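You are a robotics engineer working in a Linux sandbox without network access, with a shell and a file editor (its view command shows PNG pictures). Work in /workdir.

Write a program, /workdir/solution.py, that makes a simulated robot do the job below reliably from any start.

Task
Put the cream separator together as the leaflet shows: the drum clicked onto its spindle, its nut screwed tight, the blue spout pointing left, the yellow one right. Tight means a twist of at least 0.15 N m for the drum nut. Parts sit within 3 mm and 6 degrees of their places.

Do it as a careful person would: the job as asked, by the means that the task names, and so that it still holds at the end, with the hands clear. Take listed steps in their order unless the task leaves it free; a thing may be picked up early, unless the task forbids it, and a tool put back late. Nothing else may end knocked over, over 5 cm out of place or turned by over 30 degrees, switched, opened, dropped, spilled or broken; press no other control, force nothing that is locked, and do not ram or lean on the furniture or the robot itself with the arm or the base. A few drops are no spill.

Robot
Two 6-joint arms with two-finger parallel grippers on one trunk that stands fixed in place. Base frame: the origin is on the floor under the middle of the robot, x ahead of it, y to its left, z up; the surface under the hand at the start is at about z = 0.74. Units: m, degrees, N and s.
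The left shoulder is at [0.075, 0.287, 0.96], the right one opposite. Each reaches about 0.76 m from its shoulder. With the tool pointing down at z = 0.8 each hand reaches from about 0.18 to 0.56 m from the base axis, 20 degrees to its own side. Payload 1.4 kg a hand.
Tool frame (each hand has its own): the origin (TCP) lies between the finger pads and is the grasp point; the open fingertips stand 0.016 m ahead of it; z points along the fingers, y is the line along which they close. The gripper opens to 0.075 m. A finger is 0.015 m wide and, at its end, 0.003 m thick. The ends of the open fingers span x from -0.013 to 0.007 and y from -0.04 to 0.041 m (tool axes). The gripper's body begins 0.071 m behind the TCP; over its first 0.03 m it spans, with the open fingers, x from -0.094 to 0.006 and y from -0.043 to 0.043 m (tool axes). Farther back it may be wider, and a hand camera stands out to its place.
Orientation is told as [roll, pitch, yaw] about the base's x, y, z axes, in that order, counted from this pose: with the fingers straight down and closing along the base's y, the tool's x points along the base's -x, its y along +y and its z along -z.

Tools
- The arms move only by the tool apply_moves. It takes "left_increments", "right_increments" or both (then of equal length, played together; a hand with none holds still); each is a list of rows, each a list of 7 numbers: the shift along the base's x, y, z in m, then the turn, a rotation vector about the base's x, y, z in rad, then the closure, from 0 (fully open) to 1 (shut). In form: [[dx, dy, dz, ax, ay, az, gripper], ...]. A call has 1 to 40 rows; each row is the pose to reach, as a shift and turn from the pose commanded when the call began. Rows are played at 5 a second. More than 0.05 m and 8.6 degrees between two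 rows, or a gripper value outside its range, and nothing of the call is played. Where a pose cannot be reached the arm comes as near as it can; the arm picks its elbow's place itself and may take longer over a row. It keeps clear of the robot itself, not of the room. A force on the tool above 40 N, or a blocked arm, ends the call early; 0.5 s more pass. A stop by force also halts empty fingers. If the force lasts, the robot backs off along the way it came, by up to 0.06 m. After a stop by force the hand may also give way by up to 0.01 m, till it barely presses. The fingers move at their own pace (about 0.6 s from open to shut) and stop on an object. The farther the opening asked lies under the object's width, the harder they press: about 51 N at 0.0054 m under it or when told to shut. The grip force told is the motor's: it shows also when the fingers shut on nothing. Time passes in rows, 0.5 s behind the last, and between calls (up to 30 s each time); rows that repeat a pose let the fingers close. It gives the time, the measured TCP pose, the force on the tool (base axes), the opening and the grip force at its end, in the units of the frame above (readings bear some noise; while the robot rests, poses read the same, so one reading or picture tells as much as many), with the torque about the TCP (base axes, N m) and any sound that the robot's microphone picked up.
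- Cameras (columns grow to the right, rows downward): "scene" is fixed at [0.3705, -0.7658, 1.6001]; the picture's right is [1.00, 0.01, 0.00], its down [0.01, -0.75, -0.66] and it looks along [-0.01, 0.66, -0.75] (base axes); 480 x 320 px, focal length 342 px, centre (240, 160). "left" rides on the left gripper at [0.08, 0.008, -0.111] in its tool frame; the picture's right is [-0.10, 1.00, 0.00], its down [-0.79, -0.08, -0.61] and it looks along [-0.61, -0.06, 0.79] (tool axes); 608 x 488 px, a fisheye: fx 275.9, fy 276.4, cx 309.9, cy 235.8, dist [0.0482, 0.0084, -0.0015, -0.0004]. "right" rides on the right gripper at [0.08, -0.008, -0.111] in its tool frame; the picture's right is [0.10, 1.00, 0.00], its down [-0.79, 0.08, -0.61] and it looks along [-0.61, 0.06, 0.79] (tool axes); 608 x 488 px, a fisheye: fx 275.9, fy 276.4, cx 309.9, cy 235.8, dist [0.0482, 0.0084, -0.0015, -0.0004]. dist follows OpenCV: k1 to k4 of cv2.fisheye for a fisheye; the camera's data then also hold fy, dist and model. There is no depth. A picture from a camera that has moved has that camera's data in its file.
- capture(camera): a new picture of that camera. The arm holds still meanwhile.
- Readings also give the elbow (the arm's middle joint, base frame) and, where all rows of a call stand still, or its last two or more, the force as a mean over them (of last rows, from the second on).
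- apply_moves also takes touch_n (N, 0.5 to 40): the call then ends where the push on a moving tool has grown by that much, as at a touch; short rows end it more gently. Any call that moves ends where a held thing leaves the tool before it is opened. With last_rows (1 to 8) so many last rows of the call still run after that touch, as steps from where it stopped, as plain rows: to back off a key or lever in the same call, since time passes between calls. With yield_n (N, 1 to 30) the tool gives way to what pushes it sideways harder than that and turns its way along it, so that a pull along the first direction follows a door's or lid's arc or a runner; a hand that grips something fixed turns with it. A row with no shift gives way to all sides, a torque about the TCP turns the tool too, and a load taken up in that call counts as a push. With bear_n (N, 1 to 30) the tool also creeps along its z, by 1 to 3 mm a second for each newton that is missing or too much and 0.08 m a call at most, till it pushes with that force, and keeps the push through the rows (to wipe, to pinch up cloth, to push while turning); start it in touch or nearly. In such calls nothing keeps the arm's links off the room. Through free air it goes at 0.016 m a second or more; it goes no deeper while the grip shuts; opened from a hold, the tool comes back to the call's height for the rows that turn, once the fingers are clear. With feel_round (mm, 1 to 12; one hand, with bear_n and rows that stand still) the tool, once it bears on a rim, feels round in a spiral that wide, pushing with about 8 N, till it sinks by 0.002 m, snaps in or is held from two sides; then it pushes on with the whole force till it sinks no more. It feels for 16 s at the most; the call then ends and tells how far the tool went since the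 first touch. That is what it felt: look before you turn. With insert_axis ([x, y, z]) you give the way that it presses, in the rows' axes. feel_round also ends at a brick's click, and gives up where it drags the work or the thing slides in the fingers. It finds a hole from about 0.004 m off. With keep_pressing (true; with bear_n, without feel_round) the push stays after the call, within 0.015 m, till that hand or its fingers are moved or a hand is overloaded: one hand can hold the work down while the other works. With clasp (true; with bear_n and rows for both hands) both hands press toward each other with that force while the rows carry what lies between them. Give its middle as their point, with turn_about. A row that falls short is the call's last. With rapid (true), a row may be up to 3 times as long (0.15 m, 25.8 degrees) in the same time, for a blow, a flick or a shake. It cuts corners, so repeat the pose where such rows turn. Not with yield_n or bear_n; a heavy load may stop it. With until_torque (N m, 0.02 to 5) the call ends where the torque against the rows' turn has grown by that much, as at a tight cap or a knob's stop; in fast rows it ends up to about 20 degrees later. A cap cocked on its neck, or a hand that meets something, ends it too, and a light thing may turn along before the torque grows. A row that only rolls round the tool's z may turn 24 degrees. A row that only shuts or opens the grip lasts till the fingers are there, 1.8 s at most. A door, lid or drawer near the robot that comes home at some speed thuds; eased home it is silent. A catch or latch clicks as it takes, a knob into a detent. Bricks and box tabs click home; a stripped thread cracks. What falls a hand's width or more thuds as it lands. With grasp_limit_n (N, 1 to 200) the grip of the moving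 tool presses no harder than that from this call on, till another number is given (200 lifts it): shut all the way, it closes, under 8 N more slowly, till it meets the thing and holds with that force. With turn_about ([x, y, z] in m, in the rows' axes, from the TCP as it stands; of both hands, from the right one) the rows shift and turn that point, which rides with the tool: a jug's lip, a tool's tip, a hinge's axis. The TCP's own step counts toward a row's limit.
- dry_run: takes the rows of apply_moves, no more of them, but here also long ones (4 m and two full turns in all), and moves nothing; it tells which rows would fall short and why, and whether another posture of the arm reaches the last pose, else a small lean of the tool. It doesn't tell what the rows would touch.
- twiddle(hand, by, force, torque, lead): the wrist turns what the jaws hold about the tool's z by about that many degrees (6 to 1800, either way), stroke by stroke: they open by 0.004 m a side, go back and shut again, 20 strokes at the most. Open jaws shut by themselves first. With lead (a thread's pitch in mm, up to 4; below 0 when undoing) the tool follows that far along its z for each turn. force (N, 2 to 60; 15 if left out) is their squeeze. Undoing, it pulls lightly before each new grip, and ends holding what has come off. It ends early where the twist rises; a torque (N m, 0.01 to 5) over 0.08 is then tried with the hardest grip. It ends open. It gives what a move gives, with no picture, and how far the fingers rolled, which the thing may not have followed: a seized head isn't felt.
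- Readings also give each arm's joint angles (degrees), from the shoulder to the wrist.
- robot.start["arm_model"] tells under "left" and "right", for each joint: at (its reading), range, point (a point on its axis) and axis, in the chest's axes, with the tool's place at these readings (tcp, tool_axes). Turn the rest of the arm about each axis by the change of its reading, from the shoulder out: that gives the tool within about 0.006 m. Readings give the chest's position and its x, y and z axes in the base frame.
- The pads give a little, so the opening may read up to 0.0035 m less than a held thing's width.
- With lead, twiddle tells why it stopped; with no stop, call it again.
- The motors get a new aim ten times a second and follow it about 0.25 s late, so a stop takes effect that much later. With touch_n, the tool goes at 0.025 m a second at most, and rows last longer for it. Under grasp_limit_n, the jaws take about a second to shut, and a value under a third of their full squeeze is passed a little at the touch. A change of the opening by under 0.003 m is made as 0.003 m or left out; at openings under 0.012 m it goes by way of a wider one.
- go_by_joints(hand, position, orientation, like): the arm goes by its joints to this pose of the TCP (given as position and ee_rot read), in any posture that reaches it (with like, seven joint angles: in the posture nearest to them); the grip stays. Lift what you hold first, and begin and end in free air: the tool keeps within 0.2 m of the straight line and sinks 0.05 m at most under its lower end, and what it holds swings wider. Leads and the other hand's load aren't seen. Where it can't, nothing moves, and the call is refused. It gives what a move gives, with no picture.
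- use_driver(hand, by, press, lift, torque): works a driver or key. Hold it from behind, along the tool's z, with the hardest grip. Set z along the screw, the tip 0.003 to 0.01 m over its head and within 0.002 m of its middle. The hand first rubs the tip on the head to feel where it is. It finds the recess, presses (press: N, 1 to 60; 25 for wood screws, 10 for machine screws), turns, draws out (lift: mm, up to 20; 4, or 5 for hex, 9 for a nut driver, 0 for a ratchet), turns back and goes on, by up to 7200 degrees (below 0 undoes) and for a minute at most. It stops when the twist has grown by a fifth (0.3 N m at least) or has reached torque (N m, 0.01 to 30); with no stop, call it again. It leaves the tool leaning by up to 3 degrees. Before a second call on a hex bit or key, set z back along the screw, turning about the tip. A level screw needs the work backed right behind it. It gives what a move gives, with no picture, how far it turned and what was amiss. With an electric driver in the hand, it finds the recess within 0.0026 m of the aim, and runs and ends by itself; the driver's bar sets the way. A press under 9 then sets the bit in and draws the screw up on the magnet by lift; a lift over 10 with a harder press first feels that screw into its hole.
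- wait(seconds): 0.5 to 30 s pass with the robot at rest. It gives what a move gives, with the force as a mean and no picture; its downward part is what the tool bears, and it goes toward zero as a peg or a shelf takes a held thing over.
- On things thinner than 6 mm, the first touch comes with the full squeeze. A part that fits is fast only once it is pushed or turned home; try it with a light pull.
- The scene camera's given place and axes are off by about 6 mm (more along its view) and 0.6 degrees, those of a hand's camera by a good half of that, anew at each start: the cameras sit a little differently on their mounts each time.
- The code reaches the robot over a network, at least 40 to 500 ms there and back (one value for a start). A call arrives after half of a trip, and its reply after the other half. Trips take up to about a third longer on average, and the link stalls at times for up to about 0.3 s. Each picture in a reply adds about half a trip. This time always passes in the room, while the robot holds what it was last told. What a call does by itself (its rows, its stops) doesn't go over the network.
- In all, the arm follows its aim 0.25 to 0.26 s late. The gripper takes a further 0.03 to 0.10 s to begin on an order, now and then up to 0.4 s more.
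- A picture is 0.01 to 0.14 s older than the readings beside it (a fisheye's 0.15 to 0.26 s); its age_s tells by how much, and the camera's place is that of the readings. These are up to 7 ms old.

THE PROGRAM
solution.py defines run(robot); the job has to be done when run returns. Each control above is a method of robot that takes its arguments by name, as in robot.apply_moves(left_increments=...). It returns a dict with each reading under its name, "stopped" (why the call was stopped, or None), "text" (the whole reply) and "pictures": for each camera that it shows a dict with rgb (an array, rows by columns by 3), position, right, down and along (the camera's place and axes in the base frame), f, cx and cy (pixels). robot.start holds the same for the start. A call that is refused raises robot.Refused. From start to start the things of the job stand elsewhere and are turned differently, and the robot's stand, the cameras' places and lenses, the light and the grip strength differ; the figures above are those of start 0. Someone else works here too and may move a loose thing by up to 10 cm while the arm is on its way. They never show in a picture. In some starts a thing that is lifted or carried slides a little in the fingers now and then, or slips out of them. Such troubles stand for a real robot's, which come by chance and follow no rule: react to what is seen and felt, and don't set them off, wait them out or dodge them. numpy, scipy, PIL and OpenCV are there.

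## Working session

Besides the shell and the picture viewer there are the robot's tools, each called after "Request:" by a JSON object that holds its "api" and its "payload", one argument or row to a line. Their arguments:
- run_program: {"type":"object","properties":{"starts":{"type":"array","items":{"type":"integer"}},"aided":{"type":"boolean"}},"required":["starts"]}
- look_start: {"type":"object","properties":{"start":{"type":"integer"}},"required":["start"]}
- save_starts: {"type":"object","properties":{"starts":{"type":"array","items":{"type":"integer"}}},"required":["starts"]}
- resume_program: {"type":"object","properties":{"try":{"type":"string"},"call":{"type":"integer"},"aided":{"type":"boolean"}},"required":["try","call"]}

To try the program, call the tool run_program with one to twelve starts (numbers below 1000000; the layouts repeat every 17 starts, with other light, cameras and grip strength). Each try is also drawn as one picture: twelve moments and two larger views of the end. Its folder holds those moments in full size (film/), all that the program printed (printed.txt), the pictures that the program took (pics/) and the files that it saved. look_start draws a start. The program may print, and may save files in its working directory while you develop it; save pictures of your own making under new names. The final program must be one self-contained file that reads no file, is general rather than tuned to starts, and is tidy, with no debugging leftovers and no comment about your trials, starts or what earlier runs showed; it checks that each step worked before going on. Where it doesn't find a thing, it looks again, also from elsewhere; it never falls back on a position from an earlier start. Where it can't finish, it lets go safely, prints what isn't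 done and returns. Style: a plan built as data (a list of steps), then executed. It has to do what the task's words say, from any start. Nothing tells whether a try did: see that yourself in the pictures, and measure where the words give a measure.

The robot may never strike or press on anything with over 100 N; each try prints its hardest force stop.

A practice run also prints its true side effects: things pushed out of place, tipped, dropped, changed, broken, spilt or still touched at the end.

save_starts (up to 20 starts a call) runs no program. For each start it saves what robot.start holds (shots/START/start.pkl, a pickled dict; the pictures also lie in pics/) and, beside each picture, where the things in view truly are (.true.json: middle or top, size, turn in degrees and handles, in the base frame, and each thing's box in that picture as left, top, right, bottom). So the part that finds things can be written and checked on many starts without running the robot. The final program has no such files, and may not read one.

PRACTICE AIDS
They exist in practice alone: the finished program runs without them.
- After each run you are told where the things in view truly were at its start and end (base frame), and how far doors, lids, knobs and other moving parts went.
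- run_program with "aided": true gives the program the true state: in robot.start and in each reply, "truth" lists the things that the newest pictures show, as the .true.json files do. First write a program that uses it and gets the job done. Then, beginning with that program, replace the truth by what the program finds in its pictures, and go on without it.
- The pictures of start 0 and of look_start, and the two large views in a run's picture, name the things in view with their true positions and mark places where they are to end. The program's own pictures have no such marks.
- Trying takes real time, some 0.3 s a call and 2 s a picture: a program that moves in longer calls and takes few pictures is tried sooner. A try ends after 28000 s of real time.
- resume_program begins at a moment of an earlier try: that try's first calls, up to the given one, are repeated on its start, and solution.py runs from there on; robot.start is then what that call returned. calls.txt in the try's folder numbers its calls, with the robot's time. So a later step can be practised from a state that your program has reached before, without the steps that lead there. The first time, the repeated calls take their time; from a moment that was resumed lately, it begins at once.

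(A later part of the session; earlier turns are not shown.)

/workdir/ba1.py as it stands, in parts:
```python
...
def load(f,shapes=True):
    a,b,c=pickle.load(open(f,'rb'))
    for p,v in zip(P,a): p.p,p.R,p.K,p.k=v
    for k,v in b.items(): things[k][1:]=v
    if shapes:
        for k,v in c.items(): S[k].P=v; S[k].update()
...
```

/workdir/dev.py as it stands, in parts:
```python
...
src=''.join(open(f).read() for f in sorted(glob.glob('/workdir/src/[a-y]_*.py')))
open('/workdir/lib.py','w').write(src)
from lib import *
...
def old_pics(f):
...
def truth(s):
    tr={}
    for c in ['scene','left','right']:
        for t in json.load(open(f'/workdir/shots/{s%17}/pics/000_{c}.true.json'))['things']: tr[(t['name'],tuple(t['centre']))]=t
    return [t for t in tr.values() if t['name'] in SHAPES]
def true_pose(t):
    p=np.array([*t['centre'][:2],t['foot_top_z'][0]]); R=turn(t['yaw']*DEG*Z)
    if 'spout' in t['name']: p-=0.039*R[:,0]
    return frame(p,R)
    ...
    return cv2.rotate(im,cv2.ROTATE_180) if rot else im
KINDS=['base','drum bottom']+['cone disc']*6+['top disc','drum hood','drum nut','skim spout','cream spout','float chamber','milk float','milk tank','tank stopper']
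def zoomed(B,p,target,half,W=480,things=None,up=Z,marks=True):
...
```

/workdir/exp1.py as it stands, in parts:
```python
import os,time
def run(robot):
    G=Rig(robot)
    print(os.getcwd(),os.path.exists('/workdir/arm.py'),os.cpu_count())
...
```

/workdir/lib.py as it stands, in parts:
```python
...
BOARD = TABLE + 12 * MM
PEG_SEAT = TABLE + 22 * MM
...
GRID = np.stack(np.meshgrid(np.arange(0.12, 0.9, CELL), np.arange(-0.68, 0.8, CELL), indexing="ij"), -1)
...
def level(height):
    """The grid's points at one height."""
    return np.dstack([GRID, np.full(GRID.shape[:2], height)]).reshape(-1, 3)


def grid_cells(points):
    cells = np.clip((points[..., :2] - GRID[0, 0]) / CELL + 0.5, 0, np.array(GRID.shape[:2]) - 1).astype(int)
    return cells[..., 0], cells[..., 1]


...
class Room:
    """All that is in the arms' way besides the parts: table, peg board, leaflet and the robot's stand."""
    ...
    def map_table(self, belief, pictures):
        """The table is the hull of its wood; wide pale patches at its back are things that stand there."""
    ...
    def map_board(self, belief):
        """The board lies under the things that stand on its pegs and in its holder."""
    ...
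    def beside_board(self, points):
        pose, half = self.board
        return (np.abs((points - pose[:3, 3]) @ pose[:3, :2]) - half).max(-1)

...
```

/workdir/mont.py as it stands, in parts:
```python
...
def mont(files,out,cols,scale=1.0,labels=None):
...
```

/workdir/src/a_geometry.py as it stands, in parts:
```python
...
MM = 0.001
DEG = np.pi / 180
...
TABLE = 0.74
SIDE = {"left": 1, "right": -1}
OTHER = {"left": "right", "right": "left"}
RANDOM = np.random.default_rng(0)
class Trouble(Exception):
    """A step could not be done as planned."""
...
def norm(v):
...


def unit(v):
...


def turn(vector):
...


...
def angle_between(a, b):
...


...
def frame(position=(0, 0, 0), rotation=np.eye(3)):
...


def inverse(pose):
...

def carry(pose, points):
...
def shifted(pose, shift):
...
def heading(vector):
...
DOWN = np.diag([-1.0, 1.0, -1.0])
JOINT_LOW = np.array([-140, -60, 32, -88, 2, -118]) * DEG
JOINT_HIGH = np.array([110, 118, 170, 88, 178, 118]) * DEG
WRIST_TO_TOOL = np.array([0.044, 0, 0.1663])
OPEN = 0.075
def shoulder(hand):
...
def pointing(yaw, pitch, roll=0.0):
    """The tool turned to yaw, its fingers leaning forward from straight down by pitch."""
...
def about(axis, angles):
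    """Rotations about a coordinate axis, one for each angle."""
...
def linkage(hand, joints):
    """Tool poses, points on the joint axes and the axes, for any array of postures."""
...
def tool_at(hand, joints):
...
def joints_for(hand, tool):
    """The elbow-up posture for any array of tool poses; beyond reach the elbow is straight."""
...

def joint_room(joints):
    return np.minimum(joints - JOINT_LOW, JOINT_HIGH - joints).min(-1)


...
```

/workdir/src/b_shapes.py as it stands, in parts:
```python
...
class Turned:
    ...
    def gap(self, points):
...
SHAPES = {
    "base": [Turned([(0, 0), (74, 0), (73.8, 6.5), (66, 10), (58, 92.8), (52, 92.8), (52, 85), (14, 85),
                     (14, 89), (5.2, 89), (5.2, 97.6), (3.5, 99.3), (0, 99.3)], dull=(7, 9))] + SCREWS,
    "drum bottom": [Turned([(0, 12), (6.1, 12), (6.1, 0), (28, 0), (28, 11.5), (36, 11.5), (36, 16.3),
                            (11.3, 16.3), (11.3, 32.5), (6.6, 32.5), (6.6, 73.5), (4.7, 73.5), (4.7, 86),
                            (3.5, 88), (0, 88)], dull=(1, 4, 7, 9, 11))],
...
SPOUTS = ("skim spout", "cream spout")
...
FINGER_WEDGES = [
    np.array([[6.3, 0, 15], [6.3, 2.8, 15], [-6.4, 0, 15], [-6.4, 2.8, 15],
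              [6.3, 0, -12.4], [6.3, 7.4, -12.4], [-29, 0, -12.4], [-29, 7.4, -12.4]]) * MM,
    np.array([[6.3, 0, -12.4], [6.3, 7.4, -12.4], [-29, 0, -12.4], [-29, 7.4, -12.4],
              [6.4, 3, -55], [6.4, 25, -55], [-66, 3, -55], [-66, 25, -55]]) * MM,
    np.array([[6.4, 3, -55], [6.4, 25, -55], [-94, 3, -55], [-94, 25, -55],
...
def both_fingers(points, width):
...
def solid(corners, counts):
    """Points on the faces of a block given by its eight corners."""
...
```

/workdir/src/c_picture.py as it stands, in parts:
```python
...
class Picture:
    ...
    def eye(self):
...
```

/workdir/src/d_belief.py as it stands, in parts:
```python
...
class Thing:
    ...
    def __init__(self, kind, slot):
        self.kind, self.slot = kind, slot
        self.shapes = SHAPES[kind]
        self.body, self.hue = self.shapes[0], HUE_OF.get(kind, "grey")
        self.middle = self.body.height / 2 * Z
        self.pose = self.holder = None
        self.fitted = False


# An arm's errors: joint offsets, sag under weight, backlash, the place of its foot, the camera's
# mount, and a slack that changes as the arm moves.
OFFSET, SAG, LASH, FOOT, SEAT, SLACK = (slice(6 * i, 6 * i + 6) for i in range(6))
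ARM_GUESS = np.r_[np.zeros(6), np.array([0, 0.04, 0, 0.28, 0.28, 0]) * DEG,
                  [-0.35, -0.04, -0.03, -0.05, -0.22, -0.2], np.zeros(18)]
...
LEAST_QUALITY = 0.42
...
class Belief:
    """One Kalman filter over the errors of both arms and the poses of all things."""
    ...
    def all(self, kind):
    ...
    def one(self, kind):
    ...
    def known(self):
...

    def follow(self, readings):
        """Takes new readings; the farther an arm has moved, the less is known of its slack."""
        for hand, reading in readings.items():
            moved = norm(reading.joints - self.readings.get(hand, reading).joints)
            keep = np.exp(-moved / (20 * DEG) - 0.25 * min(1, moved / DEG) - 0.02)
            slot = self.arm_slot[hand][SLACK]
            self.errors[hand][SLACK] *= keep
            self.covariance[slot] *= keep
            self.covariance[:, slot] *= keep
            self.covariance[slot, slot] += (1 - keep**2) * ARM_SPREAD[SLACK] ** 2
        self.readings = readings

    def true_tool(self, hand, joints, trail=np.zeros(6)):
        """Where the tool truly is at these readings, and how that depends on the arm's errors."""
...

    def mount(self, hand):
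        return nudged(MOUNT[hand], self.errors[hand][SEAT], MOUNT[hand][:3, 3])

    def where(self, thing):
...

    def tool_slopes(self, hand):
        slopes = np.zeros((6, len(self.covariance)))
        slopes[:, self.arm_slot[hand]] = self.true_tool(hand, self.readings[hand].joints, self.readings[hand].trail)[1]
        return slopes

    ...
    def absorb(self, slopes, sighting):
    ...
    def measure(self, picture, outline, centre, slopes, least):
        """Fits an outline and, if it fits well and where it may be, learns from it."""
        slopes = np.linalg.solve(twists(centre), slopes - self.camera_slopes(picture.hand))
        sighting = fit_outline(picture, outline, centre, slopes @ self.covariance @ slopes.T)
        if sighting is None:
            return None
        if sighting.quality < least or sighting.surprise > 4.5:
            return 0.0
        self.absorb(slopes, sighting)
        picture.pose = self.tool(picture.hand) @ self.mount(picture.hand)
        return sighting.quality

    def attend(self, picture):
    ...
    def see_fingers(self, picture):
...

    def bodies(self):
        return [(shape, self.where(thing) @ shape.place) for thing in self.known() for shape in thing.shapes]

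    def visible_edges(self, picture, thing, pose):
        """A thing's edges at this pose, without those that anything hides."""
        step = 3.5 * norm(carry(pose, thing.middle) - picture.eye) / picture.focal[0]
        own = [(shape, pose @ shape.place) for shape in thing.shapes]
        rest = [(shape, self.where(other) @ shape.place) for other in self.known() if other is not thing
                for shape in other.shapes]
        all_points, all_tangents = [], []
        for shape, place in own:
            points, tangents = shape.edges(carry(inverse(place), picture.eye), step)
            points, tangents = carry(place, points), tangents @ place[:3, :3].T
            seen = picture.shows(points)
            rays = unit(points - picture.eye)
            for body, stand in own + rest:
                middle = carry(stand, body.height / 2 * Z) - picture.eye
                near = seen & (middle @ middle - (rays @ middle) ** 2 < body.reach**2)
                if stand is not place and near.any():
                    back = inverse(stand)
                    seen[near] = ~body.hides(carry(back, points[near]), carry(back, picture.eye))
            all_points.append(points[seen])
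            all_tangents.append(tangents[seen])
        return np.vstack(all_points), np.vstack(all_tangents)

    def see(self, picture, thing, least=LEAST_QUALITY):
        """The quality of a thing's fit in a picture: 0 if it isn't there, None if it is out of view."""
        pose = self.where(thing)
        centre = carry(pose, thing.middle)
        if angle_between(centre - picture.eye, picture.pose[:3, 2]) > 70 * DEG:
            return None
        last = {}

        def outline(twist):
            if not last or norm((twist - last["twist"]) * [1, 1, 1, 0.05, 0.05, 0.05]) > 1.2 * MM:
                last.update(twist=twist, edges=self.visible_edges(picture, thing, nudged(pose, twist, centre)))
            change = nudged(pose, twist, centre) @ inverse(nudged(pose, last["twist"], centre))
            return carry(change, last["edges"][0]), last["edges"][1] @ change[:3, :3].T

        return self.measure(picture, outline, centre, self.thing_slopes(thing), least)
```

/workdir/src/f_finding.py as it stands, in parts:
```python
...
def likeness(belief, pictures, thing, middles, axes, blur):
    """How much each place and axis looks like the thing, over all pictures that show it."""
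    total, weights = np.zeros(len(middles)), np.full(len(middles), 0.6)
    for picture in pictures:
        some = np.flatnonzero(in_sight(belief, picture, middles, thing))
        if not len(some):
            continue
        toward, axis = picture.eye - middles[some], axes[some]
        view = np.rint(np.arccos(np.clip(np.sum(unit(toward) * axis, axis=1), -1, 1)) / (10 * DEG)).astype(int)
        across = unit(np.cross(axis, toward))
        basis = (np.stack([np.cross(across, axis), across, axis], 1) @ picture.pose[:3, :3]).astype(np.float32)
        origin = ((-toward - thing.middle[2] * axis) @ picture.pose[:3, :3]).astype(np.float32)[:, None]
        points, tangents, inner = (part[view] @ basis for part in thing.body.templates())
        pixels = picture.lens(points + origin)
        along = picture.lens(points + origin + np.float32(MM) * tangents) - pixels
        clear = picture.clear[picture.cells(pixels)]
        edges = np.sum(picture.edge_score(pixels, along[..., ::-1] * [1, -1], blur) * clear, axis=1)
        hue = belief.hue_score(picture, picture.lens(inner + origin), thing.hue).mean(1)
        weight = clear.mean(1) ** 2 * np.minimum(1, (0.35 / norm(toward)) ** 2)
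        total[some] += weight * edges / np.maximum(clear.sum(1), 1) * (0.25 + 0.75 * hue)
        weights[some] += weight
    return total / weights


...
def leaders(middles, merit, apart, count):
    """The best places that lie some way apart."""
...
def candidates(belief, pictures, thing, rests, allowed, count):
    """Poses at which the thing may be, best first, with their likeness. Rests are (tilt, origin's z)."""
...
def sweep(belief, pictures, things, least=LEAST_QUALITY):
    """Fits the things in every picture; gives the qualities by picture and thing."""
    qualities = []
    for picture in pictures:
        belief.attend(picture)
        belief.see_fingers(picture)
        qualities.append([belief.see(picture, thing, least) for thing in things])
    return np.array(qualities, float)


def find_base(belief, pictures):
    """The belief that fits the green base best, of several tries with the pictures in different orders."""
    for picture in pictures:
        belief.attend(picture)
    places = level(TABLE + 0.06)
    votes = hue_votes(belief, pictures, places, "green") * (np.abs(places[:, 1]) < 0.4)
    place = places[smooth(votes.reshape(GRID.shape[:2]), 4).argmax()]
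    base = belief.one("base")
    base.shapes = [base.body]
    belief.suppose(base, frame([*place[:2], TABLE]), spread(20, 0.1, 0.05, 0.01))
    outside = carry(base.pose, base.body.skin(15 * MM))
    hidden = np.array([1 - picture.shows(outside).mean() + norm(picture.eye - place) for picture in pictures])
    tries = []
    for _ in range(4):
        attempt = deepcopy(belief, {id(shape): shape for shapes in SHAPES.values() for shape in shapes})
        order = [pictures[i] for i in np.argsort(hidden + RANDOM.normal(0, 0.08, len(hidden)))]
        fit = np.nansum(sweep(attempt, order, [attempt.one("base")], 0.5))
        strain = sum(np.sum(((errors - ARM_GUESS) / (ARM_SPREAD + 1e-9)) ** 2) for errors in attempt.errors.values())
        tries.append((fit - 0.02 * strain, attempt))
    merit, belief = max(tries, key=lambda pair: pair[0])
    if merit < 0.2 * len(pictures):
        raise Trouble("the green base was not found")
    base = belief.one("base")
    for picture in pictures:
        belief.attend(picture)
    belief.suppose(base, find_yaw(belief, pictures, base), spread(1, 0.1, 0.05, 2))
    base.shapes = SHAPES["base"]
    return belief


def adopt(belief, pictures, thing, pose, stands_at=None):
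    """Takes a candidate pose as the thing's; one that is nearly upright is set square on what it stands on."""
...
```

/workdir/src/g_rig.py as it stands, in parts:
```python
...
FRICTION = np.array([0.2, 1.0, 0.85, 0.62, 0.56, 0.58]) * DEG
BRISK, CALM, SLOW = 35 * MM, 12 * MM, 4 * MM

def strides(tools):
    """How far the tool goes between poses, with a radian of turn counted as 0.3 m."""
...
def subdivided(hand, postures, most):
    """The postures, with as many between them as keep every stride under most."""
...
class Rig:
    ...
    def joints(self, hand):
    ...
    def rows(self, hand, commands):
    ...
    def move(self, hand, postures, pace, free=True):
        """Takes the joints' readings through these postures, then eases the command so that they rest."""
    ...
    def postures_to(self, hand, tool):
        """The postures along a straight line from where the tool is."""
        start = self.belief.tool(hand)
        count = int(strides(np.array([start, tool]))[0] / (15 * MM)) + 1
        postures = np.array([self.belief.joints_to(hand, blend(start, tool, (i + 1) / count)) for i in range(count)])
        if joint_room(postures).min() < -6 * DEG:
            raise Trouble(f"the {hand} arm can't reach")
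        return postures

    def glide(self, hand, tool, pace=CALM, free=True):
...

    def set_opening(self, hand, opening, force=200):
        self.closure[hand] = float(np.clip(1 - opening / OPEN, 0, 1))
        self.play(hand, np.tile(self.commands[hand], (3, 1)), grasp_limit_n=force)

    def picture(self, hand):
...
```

```bash
cd /workdir; python3 - <<'E'
s=open('src/a_geometry.py').read()
s=s.replace("JOINT_LOW = np.array([-140, -60, 32, -88, 2, -118]) * DEG","JOINT_LOW = np.array([-140, -60, 25, -88, 2, -118]) * DEG")
s=s.replace("JOINT_HIGH = np.array([110, 118, 170, 88, 178, 118]) * DEG","JOINT_HIGH = np.array([110, 118, 160, 88, 178, 118]) * DEG")
s=s.replace('''def joint_room(joints):''','''def point_slopes(hand, joints, point):
    """How a point that rides with the tool moves with each joint."""
    _, points, axes = linkage(hand, joints)
    return np.cross(axes, point - points).T


def joint_room(joints):''')
open('src/a_geometry.py','w').write(s)

s=open('src/d_belief.py').read()
s=s.replace('''        if sighting.quality < least or sighting.surprise > 4.5:
            return 0.0
        self.absorb(slopes, sighting)
        picture.pose = self.tool(picture.hand) @ self.mount(picture.hand)
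        return sighting.quality
''','''        if sighting.surprise > 4.5:
            return 0.0
        if sighting.quality >= least:
            self.absorb(slopes, sighting)
            picture.pose = self.tool(picture.hand) @ self.mount(picture.hand)
        return sighting.quality
''')
s=s.replace('''"""Fits an outline and, if it fits well and where it may be, learns from it."""''','''"""Fits an outline and gives the quality; learns from it if that is at least the least."""''')
s=s.replace('''"""The quality of a thing's fit in a picture: 0 if it isn't there, None if it is out of view."""''','''"""The quality of a thing's fit in a picture, from 0 to 1; None if it is out of view."""''')
s=s.replace('''    def bodies(self):
        return [(shape, self.where(thing) @ shape.place) for thing in self.known() for shape in thing.shapes]
''','''    def bodies(self, but):
        return [body for thing in self.known() if thing is not but for body in thing.bodies(self.where(thing))]
''')
s=s.replace('''        own = [(shape, pose @ shape.place) for shape in thing.shapes]
        rest = [(shape, self.where(other) @ shape.place) for other in self.known() if other is not thing
                for shape in other.shapes]
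        all_points, all_tangents = [], []
''','''        own, rest, all_points, all_tangents = thing.bodies(pose), self.bodies(but=thing), [], []
''')
s=s.replace('''        self.fitted = False

''','''        self.fitted = False
        self.misses = 0

    def bodies(self, pose):
        return [(shape, pose @ shape.place) for shape in self.shapes]

''',1)
s=s.replace('''    def tool_slopes(self, hand):''','''    def loosen(self, thing, deviations):
        """Allows that the thing may have moved by about this much."""
        axes = np.kron(np.eye(2), self.tool(thing.holder)[:3, :3] if thing.holder else np.eye(3))
        self.covariance[np.ix_(thing.slot, thing.slot)] += axes.T @ np.diag(deviations**2) @ axes

    def tool_slopes(self, hand):''')
s=s.replace('''    def mount(self, hand):''','''    def joint_errors(self, hand):
        """About how far the true joint angles lie from their readings."""
        usual = np.array([10, 25, 75, 65, 90, 0]) * DEG
        return joints_for(hand, self.true_tool(hand, usual)[0]) - usual

    def mount(self, hand):''')
s=s.replace('''    def held''','''    def held''')
s=s.replace('''    def follow(self, readings):''','''    def held(self, hand):
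        return next((thing for thing in self.things if thing.holder == hand), None)

    def follow(self, readings):''')
open('src/d_belief.py','w').write(s)

s=open('src/f_finding.py').read()
s=s.replace('''        belief.attend(picture)
        belief.see_fingers(picture)
        qualities''','''        belief.attend(picture)
        qualities''')
s=s.replace('''    for picture in pictures:
        belief.attend(picture)
    places = level(TABLE + 0.06)''','''    for picture in pictures:
        belief.attend(picture)
        belief.see_fingers(picture)
    places = level(TABLE + 0.06)''')
s=s.replace('''        fit = np.nansum(sweep(attempt, order, [attempt.one("base")], 0.5))''','''        fit = np.nansum(sweep(attempt, order, [attempt.one("base")], 0.5) ** 2)''').replace("merit < 0.2 * len(pictures)","merit < 0.12 * len(pictures)")
s+='''

def locate(belief, pictures, thing, rests, allowed):
    """Looks for a thing on the allowed cells; True if its outline fits the pictures there."""
    thing.pose = thing.holder = None
    for pose, _ in candidates(belief, pictures, thing, rests, allowed, 3):
        floors = [height for tilt, height in rests if tilt == 0 and abs(height - pose[2, 3]) < 4 * MM]
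        adopt(belief, pictures, thing, pose, floors[0] if floors and thing.kind != "drum nut" else None)
        if np.sum(sweep(belief, pictures, [thing], np.inf) > LEAST_QUALITY) >= 2:
            thing.misses = 0
            return True
    thing.pose = None
    return False
'''
open('src/f_finding.py','w').write(s)

s=open('src/g_rig.py').read()
s=s.replace("joint_room(postures).min() < -6 * DEG","joint_room(postures).min() < 0")
s=s.replace('''    def set_opening(''','''    def nudge(self, hand, point, shift, free=True):
        """Shifts a point that rides with the tool by shoulder and wrist alone: few joints, little error."""
        change = np.zeros(6)
        change[FINE_JOINTS] = np.linalg.solve(point_slopes(hand, self.joints(hand), point)[:, FINE_JOINTS], shift)
        if np.abs(change).max() > 4 * DEG or joint_room(self.joints(hand) + change) < 0:
            self.glide(hand, shifted(self.belief.tool(hand), shift), SLOW, free)
        else:
            self.move(hand, [self.joints(hand) + change], SLOW, free)

    def reaches(self, hand, postures):
        """Whether the robot itself finds this path in reach and clear of its own body."""
        postures = subdivided(hand, np.vstack([self.joints(hand), postures]), 60 * MM)[1:]
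        some = np.unique(np.linspace(0, len(postures) - 1, 40).astype(int))
        return "fall short" not in self.robot.dry_run(**self.rows(hand, postures[some]))["text"]

    def set_opening(''')
s=s.replace("BRISK, CALM","FINE_JOINTS = [1, 3, 4]\nBRISK, CALM")
open('src/g_rig.py','w').write(s)
E
cat > src/h_planning.py <<'E'


# ---------------------------------------------------------------- planning


@dataclass(frozen=True)
class Grip:
    """A way to pinch a part, in mm: across its axis (radius 0) or by its wall, at one of these heights."""

    radius: float
    heights: tuple
    width: float
    cost: float = 0.0


GRIPS = {
    "drum bottom": [Grip(0, (48, 57, 66), 13.2)],
    "cone disc": [Grip(0, (1, 2.5, 4), 56)],
    "top disc": [Grip(0, (1, 2.5, 4), 56)],
    "drum hood": [Grip(0, (18, 24), 66)],
    "drum nut": [Grip(0, (9, 11, 13), 30)],
    "skim spout": [Grip(53.4, (34, 38), 3.2)],
    "cream spout": [Grip(53.4, (32, 38), 3.2)],
    "float chamber": [Grip(53.5, (20, 24), 3)],
    "milk float": [Grip(0, (11, 13, 15, 17), 56)],
    "milk tank": [Grip(83.4, (80, 85), 3.5)],
    "tank stopper": [Grip(0, (108, 112), 21.2)],
}
PAD = np.array([-1, 0, 8]) * MM
TAKING_PLAY, LEAVING_PLAY = 18 * MM, 10 * MM
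HOVER = 50 * MM
SPINS = np.array([frame(rotation=rotation) for rotation in about(2, np.arange(24) * 15 * DEG)])
GRIPPER_BODY = np.array([[x, y, z] for z in (-71, -101) for x in (6.4, -94) for y in (-46, 46)]) * MM
GRIPPER_BALLS = np.array([[89, 0, -123, 30], [56, 0, -125, 18], [25, 0, -125, 18], [-44, 0, -125, 46],
                          [-44, 0, -165, 52]]) * MM


@lru_cache(None)
def gripper_balls(opening):
    """Balls that cover the gripper with some margin, as rows of centre and radius in the tool frame."""
    blocks = [(finger, margin) for wedge, counts, margin in zip(FINGER_WEDGES, ((6, 4, 2), (5, 5, 2), (2, 6, 2)), (0, 1, 2))
              for finger in both_fingers(solid(wedge, counts), opening)] + [(solid(GRIPPER_BODY, (2, 7, 6)), 2)]
    return np.vstack([np.c_[points, np.full(len(points), margin * MM)] for points, margin in blocks] + [GRIPPER_BALLS])


def arm_balls(hand, postures, riding):
    """Centres and radii of the balls of an arm, with those that ride on its tool, for an array of postures."""
    tools, points, _ = linkage(hand, postures)
    forearm = [points[:, 3] + share * (points[:, 2] - points[:, 3]) for share in (0, 0.25, 0.5, 0.75, 1)]
    centres = riding[:, :3] @ tools[:, :3, :3].transpose(0, 2, 1) + tools[:, None, :3, 3]
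    return np.hstack([centres, np.stack(forearm, 1)]), np.r_[riding[:, 3], [50 * MM] * 5]


@lru_cache(None)
def grasps(kind, grip):
    """Tool poses in the part's frame that fit this grip, at every tilt about the closing line, and their costs."""
    body, poses, costs = SHAPES[kind][0], [], []
    finger = np.vstack([solid(wedge, (12, 8, 2)) for wedge in FINGER_WEDGES[:2]])
    for rank, height in enumerate(grip.heights):
        for tilt in np.arange(-170, 181, 10) * DEG:
            for yaw in (0, np.pi) if grip.radius else (0,):
                rotation = pointing(yaw, tilt)
                pose = frame(np.array([0, grip.radius, height]) * MM - rotation @ PAD, rotation)
                if grip.radius:
                    inside = carry(pose, finger)
                    inside = inside[inside[:, 2] < body.height, 0]
                    pose = shifted(pose, -(inside.min() + inside.max()) / 2 * X)
                balls = gripper_balls(grip.width * MM + (LEAVING_PLAY if grip.radius else 3 * MM))
                if (body.gap(carry(pose, balls[:, :3])) - balls[:, 3]).min() > 0:
                    poses.append(pose)
                    costs.append(grip.cost + 0.12 * rank + min(((tilt - 12 * DEG) / (45 * DEG)) ** 2, 2.5))
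    return np.array(poses), np.array(costs)


def squared(pose):
    """The pose spun about its own axis so that its y is level; upright poses stay as they are."""
    axis = pose[:3, 2]
    if abs(axis[2]) > 0.995:
        return pose
    level_y = unit(np.cross(Z, axis))
    return frame(pose[:3, 3], np.stack([np.cross(level_y, axis), level_y, axis], 1))


@dataclass
class Grasp:
    """Which hand takes a thing, with the tool's pose in the thing's frame, and where it is to go from there."""

    cost: float
    hand: str
    grip: Grip
    pose: np.ndarray
    stage: np.ndarray = None


class Planner:
    """Grasps and paths. Postures here are true joint angles, not readings."""

    def __init__(self, belief, room):
        self.belief, self.room = belief, room

    def posture(self, hand):
        return joints_for(hand, self.belief.tool(hand))

    def room_left(self, hand, postures):
        return joint_room(postures - self.belief.joint_errors(hand))

    def riding(self, hand):
        """The balls of the gripper as it is now, and of what it holds."""
        balls, thing = [gripper_balls(round(self.belief.readings[hand].width, 3))], self.belief.held(hand)
        for shape, pose in thing.bodies(thing.pose) if thing else ():
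            points = carry(pose, shape.skin(max(8 * MM, shape.reach / 5)))
            balls.append(np.c_[points, np.zeros(len(points))])
        return np.vstack(balls)

    def clearance(self, hand, postures, riding, bodies):
        centres, radii = arm_balls(hand, postures, riding)
        return (self.room.gap(centres.reshape(-1, 3), bodies).reshape(centres.shape[:2]) - radii).min(1)

    def stance_costs(self, hand, tools, opening, bodies, rise):
        """What it costs to come straight down by rise to each tool pose: infinite if it can't be done."""
        shape, tools = tools.shape[:-2], tools.reshape(-1, 4, 4)
        low, high = (joints_for(hand, tools + shifted(np.zeros((4, 4)), lift * Z) * (np.arange(4) < 3)[:, None])
                     for lift in (0, rise))
        room = np.minimum(self.room_left(hand, low), self.room_left(hand, high))
        some = np.flatnonzero((room > 4 * DEG) & (tools[:, 2, 2] < 0.3) & (np.abs(high - low).max(1) < 50 * DEG))
        clear = np.full(len(tools), np.inf)
        for share in (0, 0.3, 0.65, 1):
            lifted = tools[some].copy()
            lifted[:, 2, 3] += share * rise
            found = self.clearance(hand, joints_for(hand, lifted), gripper_balls(round(opening, 3)), bodies)
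            clear[some] = np.minimum(clear[some], found)
            some = some[found > 0.5 * MM]
        costs = np.full(len(tools), np.inf)
        costs[some] = (np.maximum(1 - clear[some] / (4 * MM), 0) ** 2 + 2 * np.maximum(1 - room[some] / (20 * DEG), 0) ** 2
                       + 0.4 * ((low[some, 4] - np.pi / 2) / (45 * DEG)) ** 2 + 0.15 * (low[some, 5] / (90 * DEG)) ** 2)
        return costs.reshape(shape)

    def options(self, thing, pose, play, rise, useful=None):
        """For each hand and grip, the costs by spin and grasp of holding the thing at this pose."""
        bodies, table = self.belief.bodies(but=thing) + thing.bodies(pose), {}
        for hand in SIDE:
            for grip in GRIPS[thing.kind]:
                local, _ = grasps(thing.kind, grip)
                some = np.isfinite(useful[hand, grip]).any(0) if useful else np.ones(len(local), bool)
                table[hand, grip] = np.full((len(SPINS), len(local)), np.inf)
                table[hand, grip][:, some] = self.stance_costs(hand, pose @ SPINS[:, None] @ local[some],
                                                               min(grip.width * MM + play, OPEN), bodies, rise)
        return table

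    @staticmethod
    def match(thing, taking, leaving):
        """The best grasp that serves at both ends; a part without a nozzle may arrive at any spin."""
        best = None
        for (hand, grip), costs in taking.items():
            local, own = grasps(thing.kind, grip)
            costs = costs + own + (leaving[hand, grip] if thing.kind in SPOUTS else leaving[hand, grip].min(0))
            spin, which = np.unravel_index(costs.argmin(), costs.shape)
            if costs[spin, which] < (best.cost if best else np.inf):
                best = Grasp(costs[spin, which], hand, grip, SPINS[spin] @ local[which])
        return best

    def stages(self, thing):
        """Poses on free parts of the table at which the thing could be put down to be gripped anew."""
        places = level(TABLE + 13 * MM)
        free = self.room.gap(places + 40 * MM * Z, self.belief.bodies(but=thing)) > 40 * MM
        free &= (self.room.to_edge.ravel() > thing.body.reach + 20 * MM) & (self.room.beside_board(places) > thing.body.reach + 5 * MM)
        for other in self.belief.known():
            if other is not thing:
                free &= norm((places - carry(other.pose, other.middle))[:, :2]) > other.body.reach + thing.body.reach + 10 * MM
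        places = places[free & (places[:, 0] > 0.24)]
        awkward = np.minimum(*(np.abs(norm((places - shoulder(hand))[:, :2]) - 0.38) for hand in SIDE))
        awkward += 0.25 * norm(places - thing.pose[:3, 3])
        rests = [rest for rest in thing.body.rests() if rest[0] == 0 or thing.kind in ("drum bottom", "tank stopper") and rest[0] > 80 * DEG]
        for i in leaders(places, -awkward, 0.07, 8):
            for tilt, height in rests[thing.kind == "tank stopper":]:
                for yaw in RANDOM.permutation(8) * 45 * DEG if tilt or thing.kind in SPOUTS else (0,):
                    rotation = turn(yaw * Z) @ turn(tilt * Y)
                    pose = frame([*(places[i] - rotation @ thing.middle)[:2], TABLE + height], rotation)
                    skin = np.vstack([carry(place, shape.skin(10 * MM)) for shape, place in thing.bodies(pose)])
                    skin[:, 2] = np.maximum(skin[:, 2], TABLE + 9 * MM)
                    if self.room.gap(skin, self.belief.bodies(but=thing)).min() > 8 * MM:
                        yield pose

    def transfer(self, thing, goal, rise, penalty=2.0):
        """The best grasp to bring a thing to its goal, directly or by way of a stage on the table."""
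        start = thing.pose if thing.kind in SPOUTS else squared(thing.pose)
        taking = self.options(thing, start, TAKING_PLAY, HOVER)
        if not any(np.isfinite(costs).any() for costs in taking.values()):
            taking = self.options(thing, start, LEAVING_PLAY, HOVER)
        leaving = self.options(thing, goal, LEAVING_PLAY, rise)
        best, found = self.match(thing, taking, leaving), 0
        for stage in self.stages(thing) if not best or best.cost > 2 + penalty else ():
            first = self.match(thing, taking, self.options(thing, stage, LEAVING_PLAY, HOVER, taking))
            second = first and self.match(thing, self.options(thing, stage, TAKING_PLAY, HOVER, leaving), leaving)
            if second:
                first.cost, first.stage, found = max(first.cost, second.cost) + penalty, stage, found + 1
                best = first if not best or first.cost < best.cost else best
            if found >= 8:
                break
        if best:
            best.pose = inverse(thing.pose) @ start @ best.pose
        return best

    def best_spin(self, thing, goal, rise, opening):
        """The goal, spun about its axis to where the hand that holds the thing gets there best."""
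        goals = goal @ (SPINS[:1] if thing.kind in SPOUTS else SPINS)
        bodies = self.belief.bodies(but=thing)
        costs = self.stance_costs(thing.holder, goals @ inverse(thing.pose), opening, bodies, rise)
        if not np.isfinite(costs.min()):
            raise Trouble(f"the {thing.kind} can't be put down as it is held")
        return goals[costs.argmin()]

    def paths(self, hand, tool, margin=18 * MM):
        """Clear paths in joint space to a tool pose, shortest first, each as its postures after the start."""
        start, end = self.posture(hand), joints_for(hand, tool)
        riding, bodies = self.riding(hand), self.belief.bodies(but=self.belief.held(hand))
        others, other_radii = arm_balls(OTHER[hand], self.posture(OTHER[hand])[None], GRIPPER_BALLS)
        others = np.vstack([others[0], self.belief.tool(OTHER[hand])[:3, 3] - 0.04 * self.belief.tool(OTHER[hand])[:3, 2]])
        tries = [np.array([start, end])]
        for boldness in np.linspace(0.3, 2, 240):
            shares = [[0.5], [0, 1], [0.15, 0.85], [0], [1]][RANDOM.integers(5)]
            detour = boldness * DEG * (RANDOM.normal(size=6) * [6, 5, 10, 12, 8, 6] + [0, -10, 0, 0, 0, 0])
            tries.append(np.array([start] + [start + share * (end - start) + detour for share in shares] + [end]))
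        tries = [subdivided(hand, path, 25 * MM) for path in tries if len(path) == 2 or self.room_left(hand, path[1:-1]).min() > 3 * DEG]
        at_ends = self.clearance(hand, np.array([start, end]), riding, bodies) - 1.5 * MM
        for path in sorted(tries, key=lambda path: strides(tool_at(hand, path)).sum()):
            along = np.r_[0, np.cumsum(strides(tool_at(hand, path)))]
            needed = np.minimum(margin, np.minimum(at_ends[0] + 0.15 * along, at_ends[1] + 0.15 * (along[-1] - along)))
            centres, radii = arm_balls(hand, path, riding[::5])
            apart = norm(centres[:, :, None] - others) - radii[:, None] - np.r_[other_radii, 0.07]
            if apart.min() > min(0.01, apart[0].min() - MM) and (self.clearance(hand, path, riding, bodies) > needed).all():
                yield path[1:]
E
python3 - <<'E'
s=open('/workdir/src/h_planning.py').read()
s=s.replace('''        low, high = (joints_for(hand, tools + shifted(np.zeros((4, 4)), lift * Z) * (np.arange(4) < 3)[:, None])
                     for lift in (0, rise))
''','''        low, high = joints_for(hand, tools), joints_for(hand, frame(rise * Z) @ tools)
''')
s=s.replace('''            lifted = tools[some].copy()
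            lifted[:, 2, 3] += share * rise
            found = self.clearance(hand, joints_for(hand, lifted), gripper_balls(round(opening, 3)), bodies)
''','''            postures = joints_for(hand, frame(share * rise * Z) @ tools[some])
            found = self.clearance(hand, postures, gripper_balls(round(opening, 3)), bodies)
''')
open('/workdir/src/h_planning.py','w').write(s)
E
cat > t5.py <<'E'
from dev import *
for s in map(int,sys.argv[1:]):
    t0=time.time(); P=old_pics(f'runs/009_start{s}/log.pkl'); T=truth(s)
    B=find_base(Belief(KINDS),P); b=B.one('base'); R=Room(); R.map_table(B,P)
    allowed=(R.to_edge>0)&(np.minimum(*(norm(GRID-shoulder(h)[:2]) for h in SIDE))<0.8)
    print(s,'base',b.pose[:3,3]*1000,'yaw',round(heading(b.pose[:,0])/DEG,1),round(time.time()-t0),end=' ')
    for group in (['skim spout','cream spout','milk tank','float chamber','top disc','milk float'],['cone disc','drum hood','drum bottom','tank stopper','drum nut']):
        for k in group:
          for th in B.all(k):
            rests=[(0,{'cone disc':PEG_SEAT,'top disc':PEG_SEAT,'tank stopper':BOARD}.get(k,TABLE))]
            if k=='drum bottom': rests+=[(a,TABLE+z) for a,z in th.body.rests()[1:] if a>1.8]
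            tt=[t for t in T if t['name']==k]
            def err(pose): return min(norm(carry(pose,th.middle)[:2]-(true_pose(t)[:2,3] if 'spout' in k else t['centre'][:2])) for t in tt)*1000 if tt else -1
            ok=locate(B,P,th,rests,allowed); print(f'{err(th.pose):.0f}' if ok else k+'?',end=' ')
        Q=sweep(B,P,sorted(B.known(),key=lambda t:-t.body.radius)); R.map_table(B,P); allowed&=R.to_tall>0
    print('rejected',(Q<LEAST_QUALITY).sum(),'of',(Q>=0).sum(),round(time.time()-t0))
    R.map_board(B)
    for p in P: p.maps={}
    pickle.dump((B,R,P),open(f'sv{s}.pkl','wb'))
E
(python3 t5.py 0 1 2 3 > o1.txt 2>&1 &  python3 t5.py 4 5 6 7 8 > o2.txt 2>&1; wait); sleep 3; cat o1.txt o2.txt
cat > t14.py <<'E'
from dev import *
SEATS=[('drum bottom',89,20,None)]+[('cone disc',105.3+4*i,80-4*i,None) for i in range(6)]+[('top disc',129.3,56,None),('drum hood',105.3,80,None),('drum nut',163.3,22,None),('skim spout',87.3,100,90),('cream spout',131.8,55,-90),('float chamber',176.3,20,None),('milk float',184.3,38,None),('milk tank',205,20,None),('tank stopper',210,32,None)]
for s in map(int,sys.argv[1:]):
    B,R,P=pickle.load(open(f'sv{s}.pkl','rb')); PL=Planner(B,R); base=B.one('base')
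    for t in B.things: t.shapes=SHAPES[t.kind]; t.body=t.shapes[0]
    print('start',s,end=': ')
    for k,z,rise,yaw in SEATS:
        th=[t for t in B.all(k) if not t.fitted][0]; goal=base.pose@frame([0,0,z*MM],turn((yaw or 0)*DEG*Z)); t0=time.time()
        for rep in range(2):
            g=PL.transfer(th,goal,rise*MM)
            if g is None: print(k,'NONE',end=' | '); break
            tool=th.pose@g.pose
            if k!='cone disc' or g.cost>1.5 or g.stage is not None: print(f"{k.split()[-1] if 'spout' not in k else k[:4]} {g.hand[0]} c{g.cost:.1f} a{np.arctan2(g.pose[2,0],-g.pose[2,2])/-DEG:.0f}"+(f" STAGE({g.stage[0,3]:.2f},{g.stage[1,3]:.2f},t{angle_between(g.stage[:3,2],Z)/DEG:.0f})" if g.stage is not None else '')+(f' {time.time()-t0:.0f}s' if time.time()-t0>1.5 else ''),end=' | ')
            if g.stage is None: break
            th.pose=g.stage
        th.pose=goal; th.fitted=True
    print()
E
(python3 t14.py 0 1 2 3 > o1.txt 2>&1 &  python3 t14.py 4 5 6 7 8 > o2.txt 2>&1; wait); sleep 3; cat o1.txt o2.txt
```

```text
0 base [406.29  81.8  740.  ] yaw -0.0 5 2 3 1 2 2 2 1 1 1 2 2 2 3 2 2 3 rejected 0 of 166 26
1 base [455.1   83.18 740.  ] yaw -0.0 5 4 3 5 6 4 3 2 2 3 3 3 3 2 3 5 3 rejected 0 of 199 27
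2 base [341.21  33.18 740.  ] yaw -0.0 4 15 15 14 15 13 15 14 14 14 14 13 13 14 15 11 14 rejected 0 of 158 26
3 base [409.62  22.39 740.  ] yaw -2.0 4 10 13 18 16 9 7 5 7 7 8 10 8 14 10 11 12 rejected 0 of 170 25
4 base [406.88  27.71 740.  ] yaw -1.0 5 3 4 5 4 3 4 2 4 3 3 3 5 3 2 4 3 rejected 0 of 160 26
5 base [399.2  -22.51 740.  ] yaw -0.0 5 5 5 5 4 8 8 8 9 8 8 8 8 6 6 8 7 rejected 0 of 156 25
6 base [403.13  21.75 740.  ] yaw -2.0 5 7 8 14 13 12 6 10 12 13 12 14 13 5 8 13 11 rejected 1 of 168 26
7 base [362.33  70.61 740.  ] yaw -2.0 4 16 17 23 23 11 11 7 6 9 9 9 10 13 11 12 15 rejected 0 of 151 25
8 base [507.67 -21.39 740.  ] yaw 0.0 3 2 2 3 2 3 2 3 3 3 3 5 4 2 3 4 3 rejected 0 of 205 19
Traceback (most recent call last):
  File "/workdir/t14.py", line 1, in <module>
    from dev import *
  File "/workdir/dev.py", line 8, in <module>
    np.set_printoptions(suppress=True,linewidth=200,precision=2)
    ^^
NameError: name 'np' is not defined
start 4: bottom l c5.4 a130 STAGE(0.24,-0.01,t114) 2s | bottom r c2.7 a80 2s | cone disc NONE | cone disc NONE | disc r c0.2 a20 2s | hood r c0.0 a20 | nut r c0.3 a20 | skim l c0.3 a20 | crea l c0.2 a20 | chamber l c0.2 a20 | float l c2.4 a-10 | tank l c0.5 a40 | stopper r c0.4 a40 | 
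start 5: bottom l c4.4 a90 2s | cone disc NONE | disc r c0.1 a10 | hood r c0.0 a20 | nut r c0.3 a10 | skim r c0.2 a20 | crea l c0.7 a20 | chamber l c0.2 a20 | float l c0.9 a20 | tank l c0.5 a40 | stopper r c0.4 a40 | 
start 6: bottom r c0.0 a10 | cone disc NONE | disc r c2.1 a-0 | disc r c0.2 a20 | hood r c0.0 a20 | nut l c0.5 a20 | skim l c0.3 a20 | crea l c1.2 a10 | chamber l c0.2 a20 | float l c1.4 a40 | tank l c0.5 a40 | stopper r c0.4 a40 | 
start 7: bottom r c4.2 a90 | cone disc NONE | disc l c2.6 a0 | disc r c0.2 a20 | hood r c0.0 a20 | nut r c0.3 a20 | skim l c0.2 a10 | crea l c0.7 a10 | chamber l c0.1 a10 | float r c0.9 a20 | tank l c0.3 a30 | stopper r c0.5 a40 | 
start 8: drum bottom NONE | cone disc NONE | cone disc NONE | disc r c0.4 a30 | hood r c0.2 a30 | nut r c0.8 a40 | skim l c0.5 a30 | crea l c0.5 a30 | chamber l c0.4 a30 | float r c1.1 a30 | tank l c0.7 a40 | stopper r c0.7 a50 | 
```

```bash
cd /workdir; python3 - <<'E'
s=open('dev.py').read()
s=s.replace("open('/workdir/lib.py','w').write(src)","import os\nif open('/workdir/lib.py').read()!=src:\n    open(f'/workdir/lib.{os.getpid()}','w').write(src); os.replace(f'/workdir/lib.{os.getpid()}','/workdir/lib.py')")
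s+='''
def load(f):
    x=pickle.load(open(f,'rb'))
    for t in (x[0] if isinstance(x,tuple) else x).things: t.shapes=SHAPES[t.kind]; t.body=t.shapes[0]
    return x
'''
open('dev.py','w').write(s)
E
cat > t15.py <<'E'
from dev import *
B,R,P=load('sv8.pkl'); PL=Planner(B,R); th=B.one('drum bottom'); st=squared(th.pose); print(st)
i,j=grid_cells(st[:3,3]); print((R.to_tall[i-8:i+14:2,j-10:j+10:2]*1000).astype(int)[::-1,::-1])
g=GRIPS['drum bottom'][0]; local,own=grasps('drum bottom',g); print(np.round(np.arctan2(local[:,2,0],-local[:,2,2])/-DEG))
bodies=B.bodies(th)+th.bodies(st)
for h in SIDE:
    tools=(st@SPINS[:,None]@local).reshape(-1,4,4); q=joints_for(h,tools); room=np.minimum(PL.room_left(h,q),PL.room_left(h,joints_for(h,frame(HOVER*Z)@tools)))
    some=np.flatnonzero(room>4*DEG); c=PL.clearance(h,q[some],gripper_balls(0.031),bodies); k=np.argsort(-c)[:5]
    for i in k:
        ce,ra=arm_balls(h,q[some[i]][None],gripper_balls(0.031)); gp=R.gap(ce[0],bodies)-ra; w=gp.argmin()
        print(h,round(c[i]*1000,1),q[some[i]]/DEG,tools[some[i]][:3,2],tools[some[i]][:3,1],ce[0][w]*1000,ra[w])
mont([zoomed(B,P[i],st[:3,3],0.12) for i in (4,12,13)],'v/a.png',3)
E
python3 t15.py
```

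```text
[[-0.3  -0.6   0.74  0.62]
 [-0.23  0.8   0.56 -0.08]
 [-0.92  0.   -0.38  0.78]
 [ 0.    0.    0.    1.  ]]
[[ 13   4   4   7   4   4   7   4   4   4]
 [ 24  20  20  21  20  20  21  20  20  20]
 [ 39  36  36  37  36  36  37  36  36  36]
 [ 55  52  52  53  52  52  53  52  52  52]
 [ 71  68  68  69  68  68  69  68  68  68]
 [ 87  84  84  85  84  84  85  84  84  84]
 [103 100 100 101 100 100 101 100 100 100]
 [119 116 116 117 116 116 117 116 116 116]
 [135 132 132 133 132 132 133 132 132 132]
 [151 148 148 149 148 148 149 148 148 148]
 [167 164 164 165 164 164 165 164 164 164]]
[-80. -70. -60. -50. -40. -30. -20. -10.  -0.  10.  20.  30.  40.  50.  60.  70.  80.  90. 100. 110. 120. -90. -80. -70. -60. -50. -40. -30. -20. -10.  -0.  10.  20.  30.  40.  50.  60.  70.  80.
  90. 100. 110. 120. 130. -90. -80. -70. -60. -50. -40. -30. -20. -10.  -0.  10.  20.  30.  40.  50.  60.  70.  80.  90. 100. 110. 120. 130.]
left -8.0 [20.87 85.39 41.29 -0.37 61.71 91.  ] [ 0.49 -0.7  -0.52] [-0.56  0.2  -0.8 ] [662.52  60.24 733.96] 0.002
left -9.8 [23.42 78.33 53.6  -5.91 73.76 92.51] [ 0.6  -0.57 -0.56] [-0.56  0.2  -0.8 ] [560.4   -1.47 841.25] 0.018000000000000002
left -10.1 [22.69 80.18 50.46 -4.48 73.17 92.06] [ 0.6  -0.57 -0.56] [-0.56  0.2  -0.8 ] [567.03   3.56 837.82] 0.018000000000000002
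left -10.8 [21.96 82.2  46.94 -2.85 72.58 91.61] [ 0.6  -0.57 -0.56] [-0.56  0.2  -0.8 ] [538.71 -43.78 846.05] 0.03
left -11.5 [20.17 88.21 36.08  2.25 61.14 90.53] [ 0.49 -0.7  -0.52] [-0.56  0.2  -0.8 ] [669.15  65.28 730.53] 0.002
right -43.1 [ 36.25  92.71  29.12   7.04 137.   -68.25] [ 0.86 -0.28 -0.43] [-0.45 -0.02 -0.89] [529.74  43.26 822.23] 0.052000000000000005
right -48.7 [ 36.24  87.21  39.96   1.7  136.99 -68.26] [ 0.86 -0.28 -0.43] [-0.45 -0.02 -0.89] [523.11  38.23 825.66] 0.052000000000000005
right -52.3 [ 37.91  98.73  31.19 -17.05 150.66 -89.44] [ 0.89 -0.41 -0.19] [-0.3  -0.23 -0.92] [460.27  11.74 808.72] 0.05
right -57.0 [ 36.78  92.74  43.44 -23.98 139.62 -90.24] [ 0.94 -0.25 -0.24] [-0.3  -0.23 -0.92] [457.77  -2.63 812.18] 0.05
right -60.4 [ 36.78  89.24  50.41 -27.46 139.61 -90.25] [ 0.94 -0.25 -0.24] [-0.3  -0.23 -0.92] [507.23  33.04 787.33] 0.052000000000000005
```

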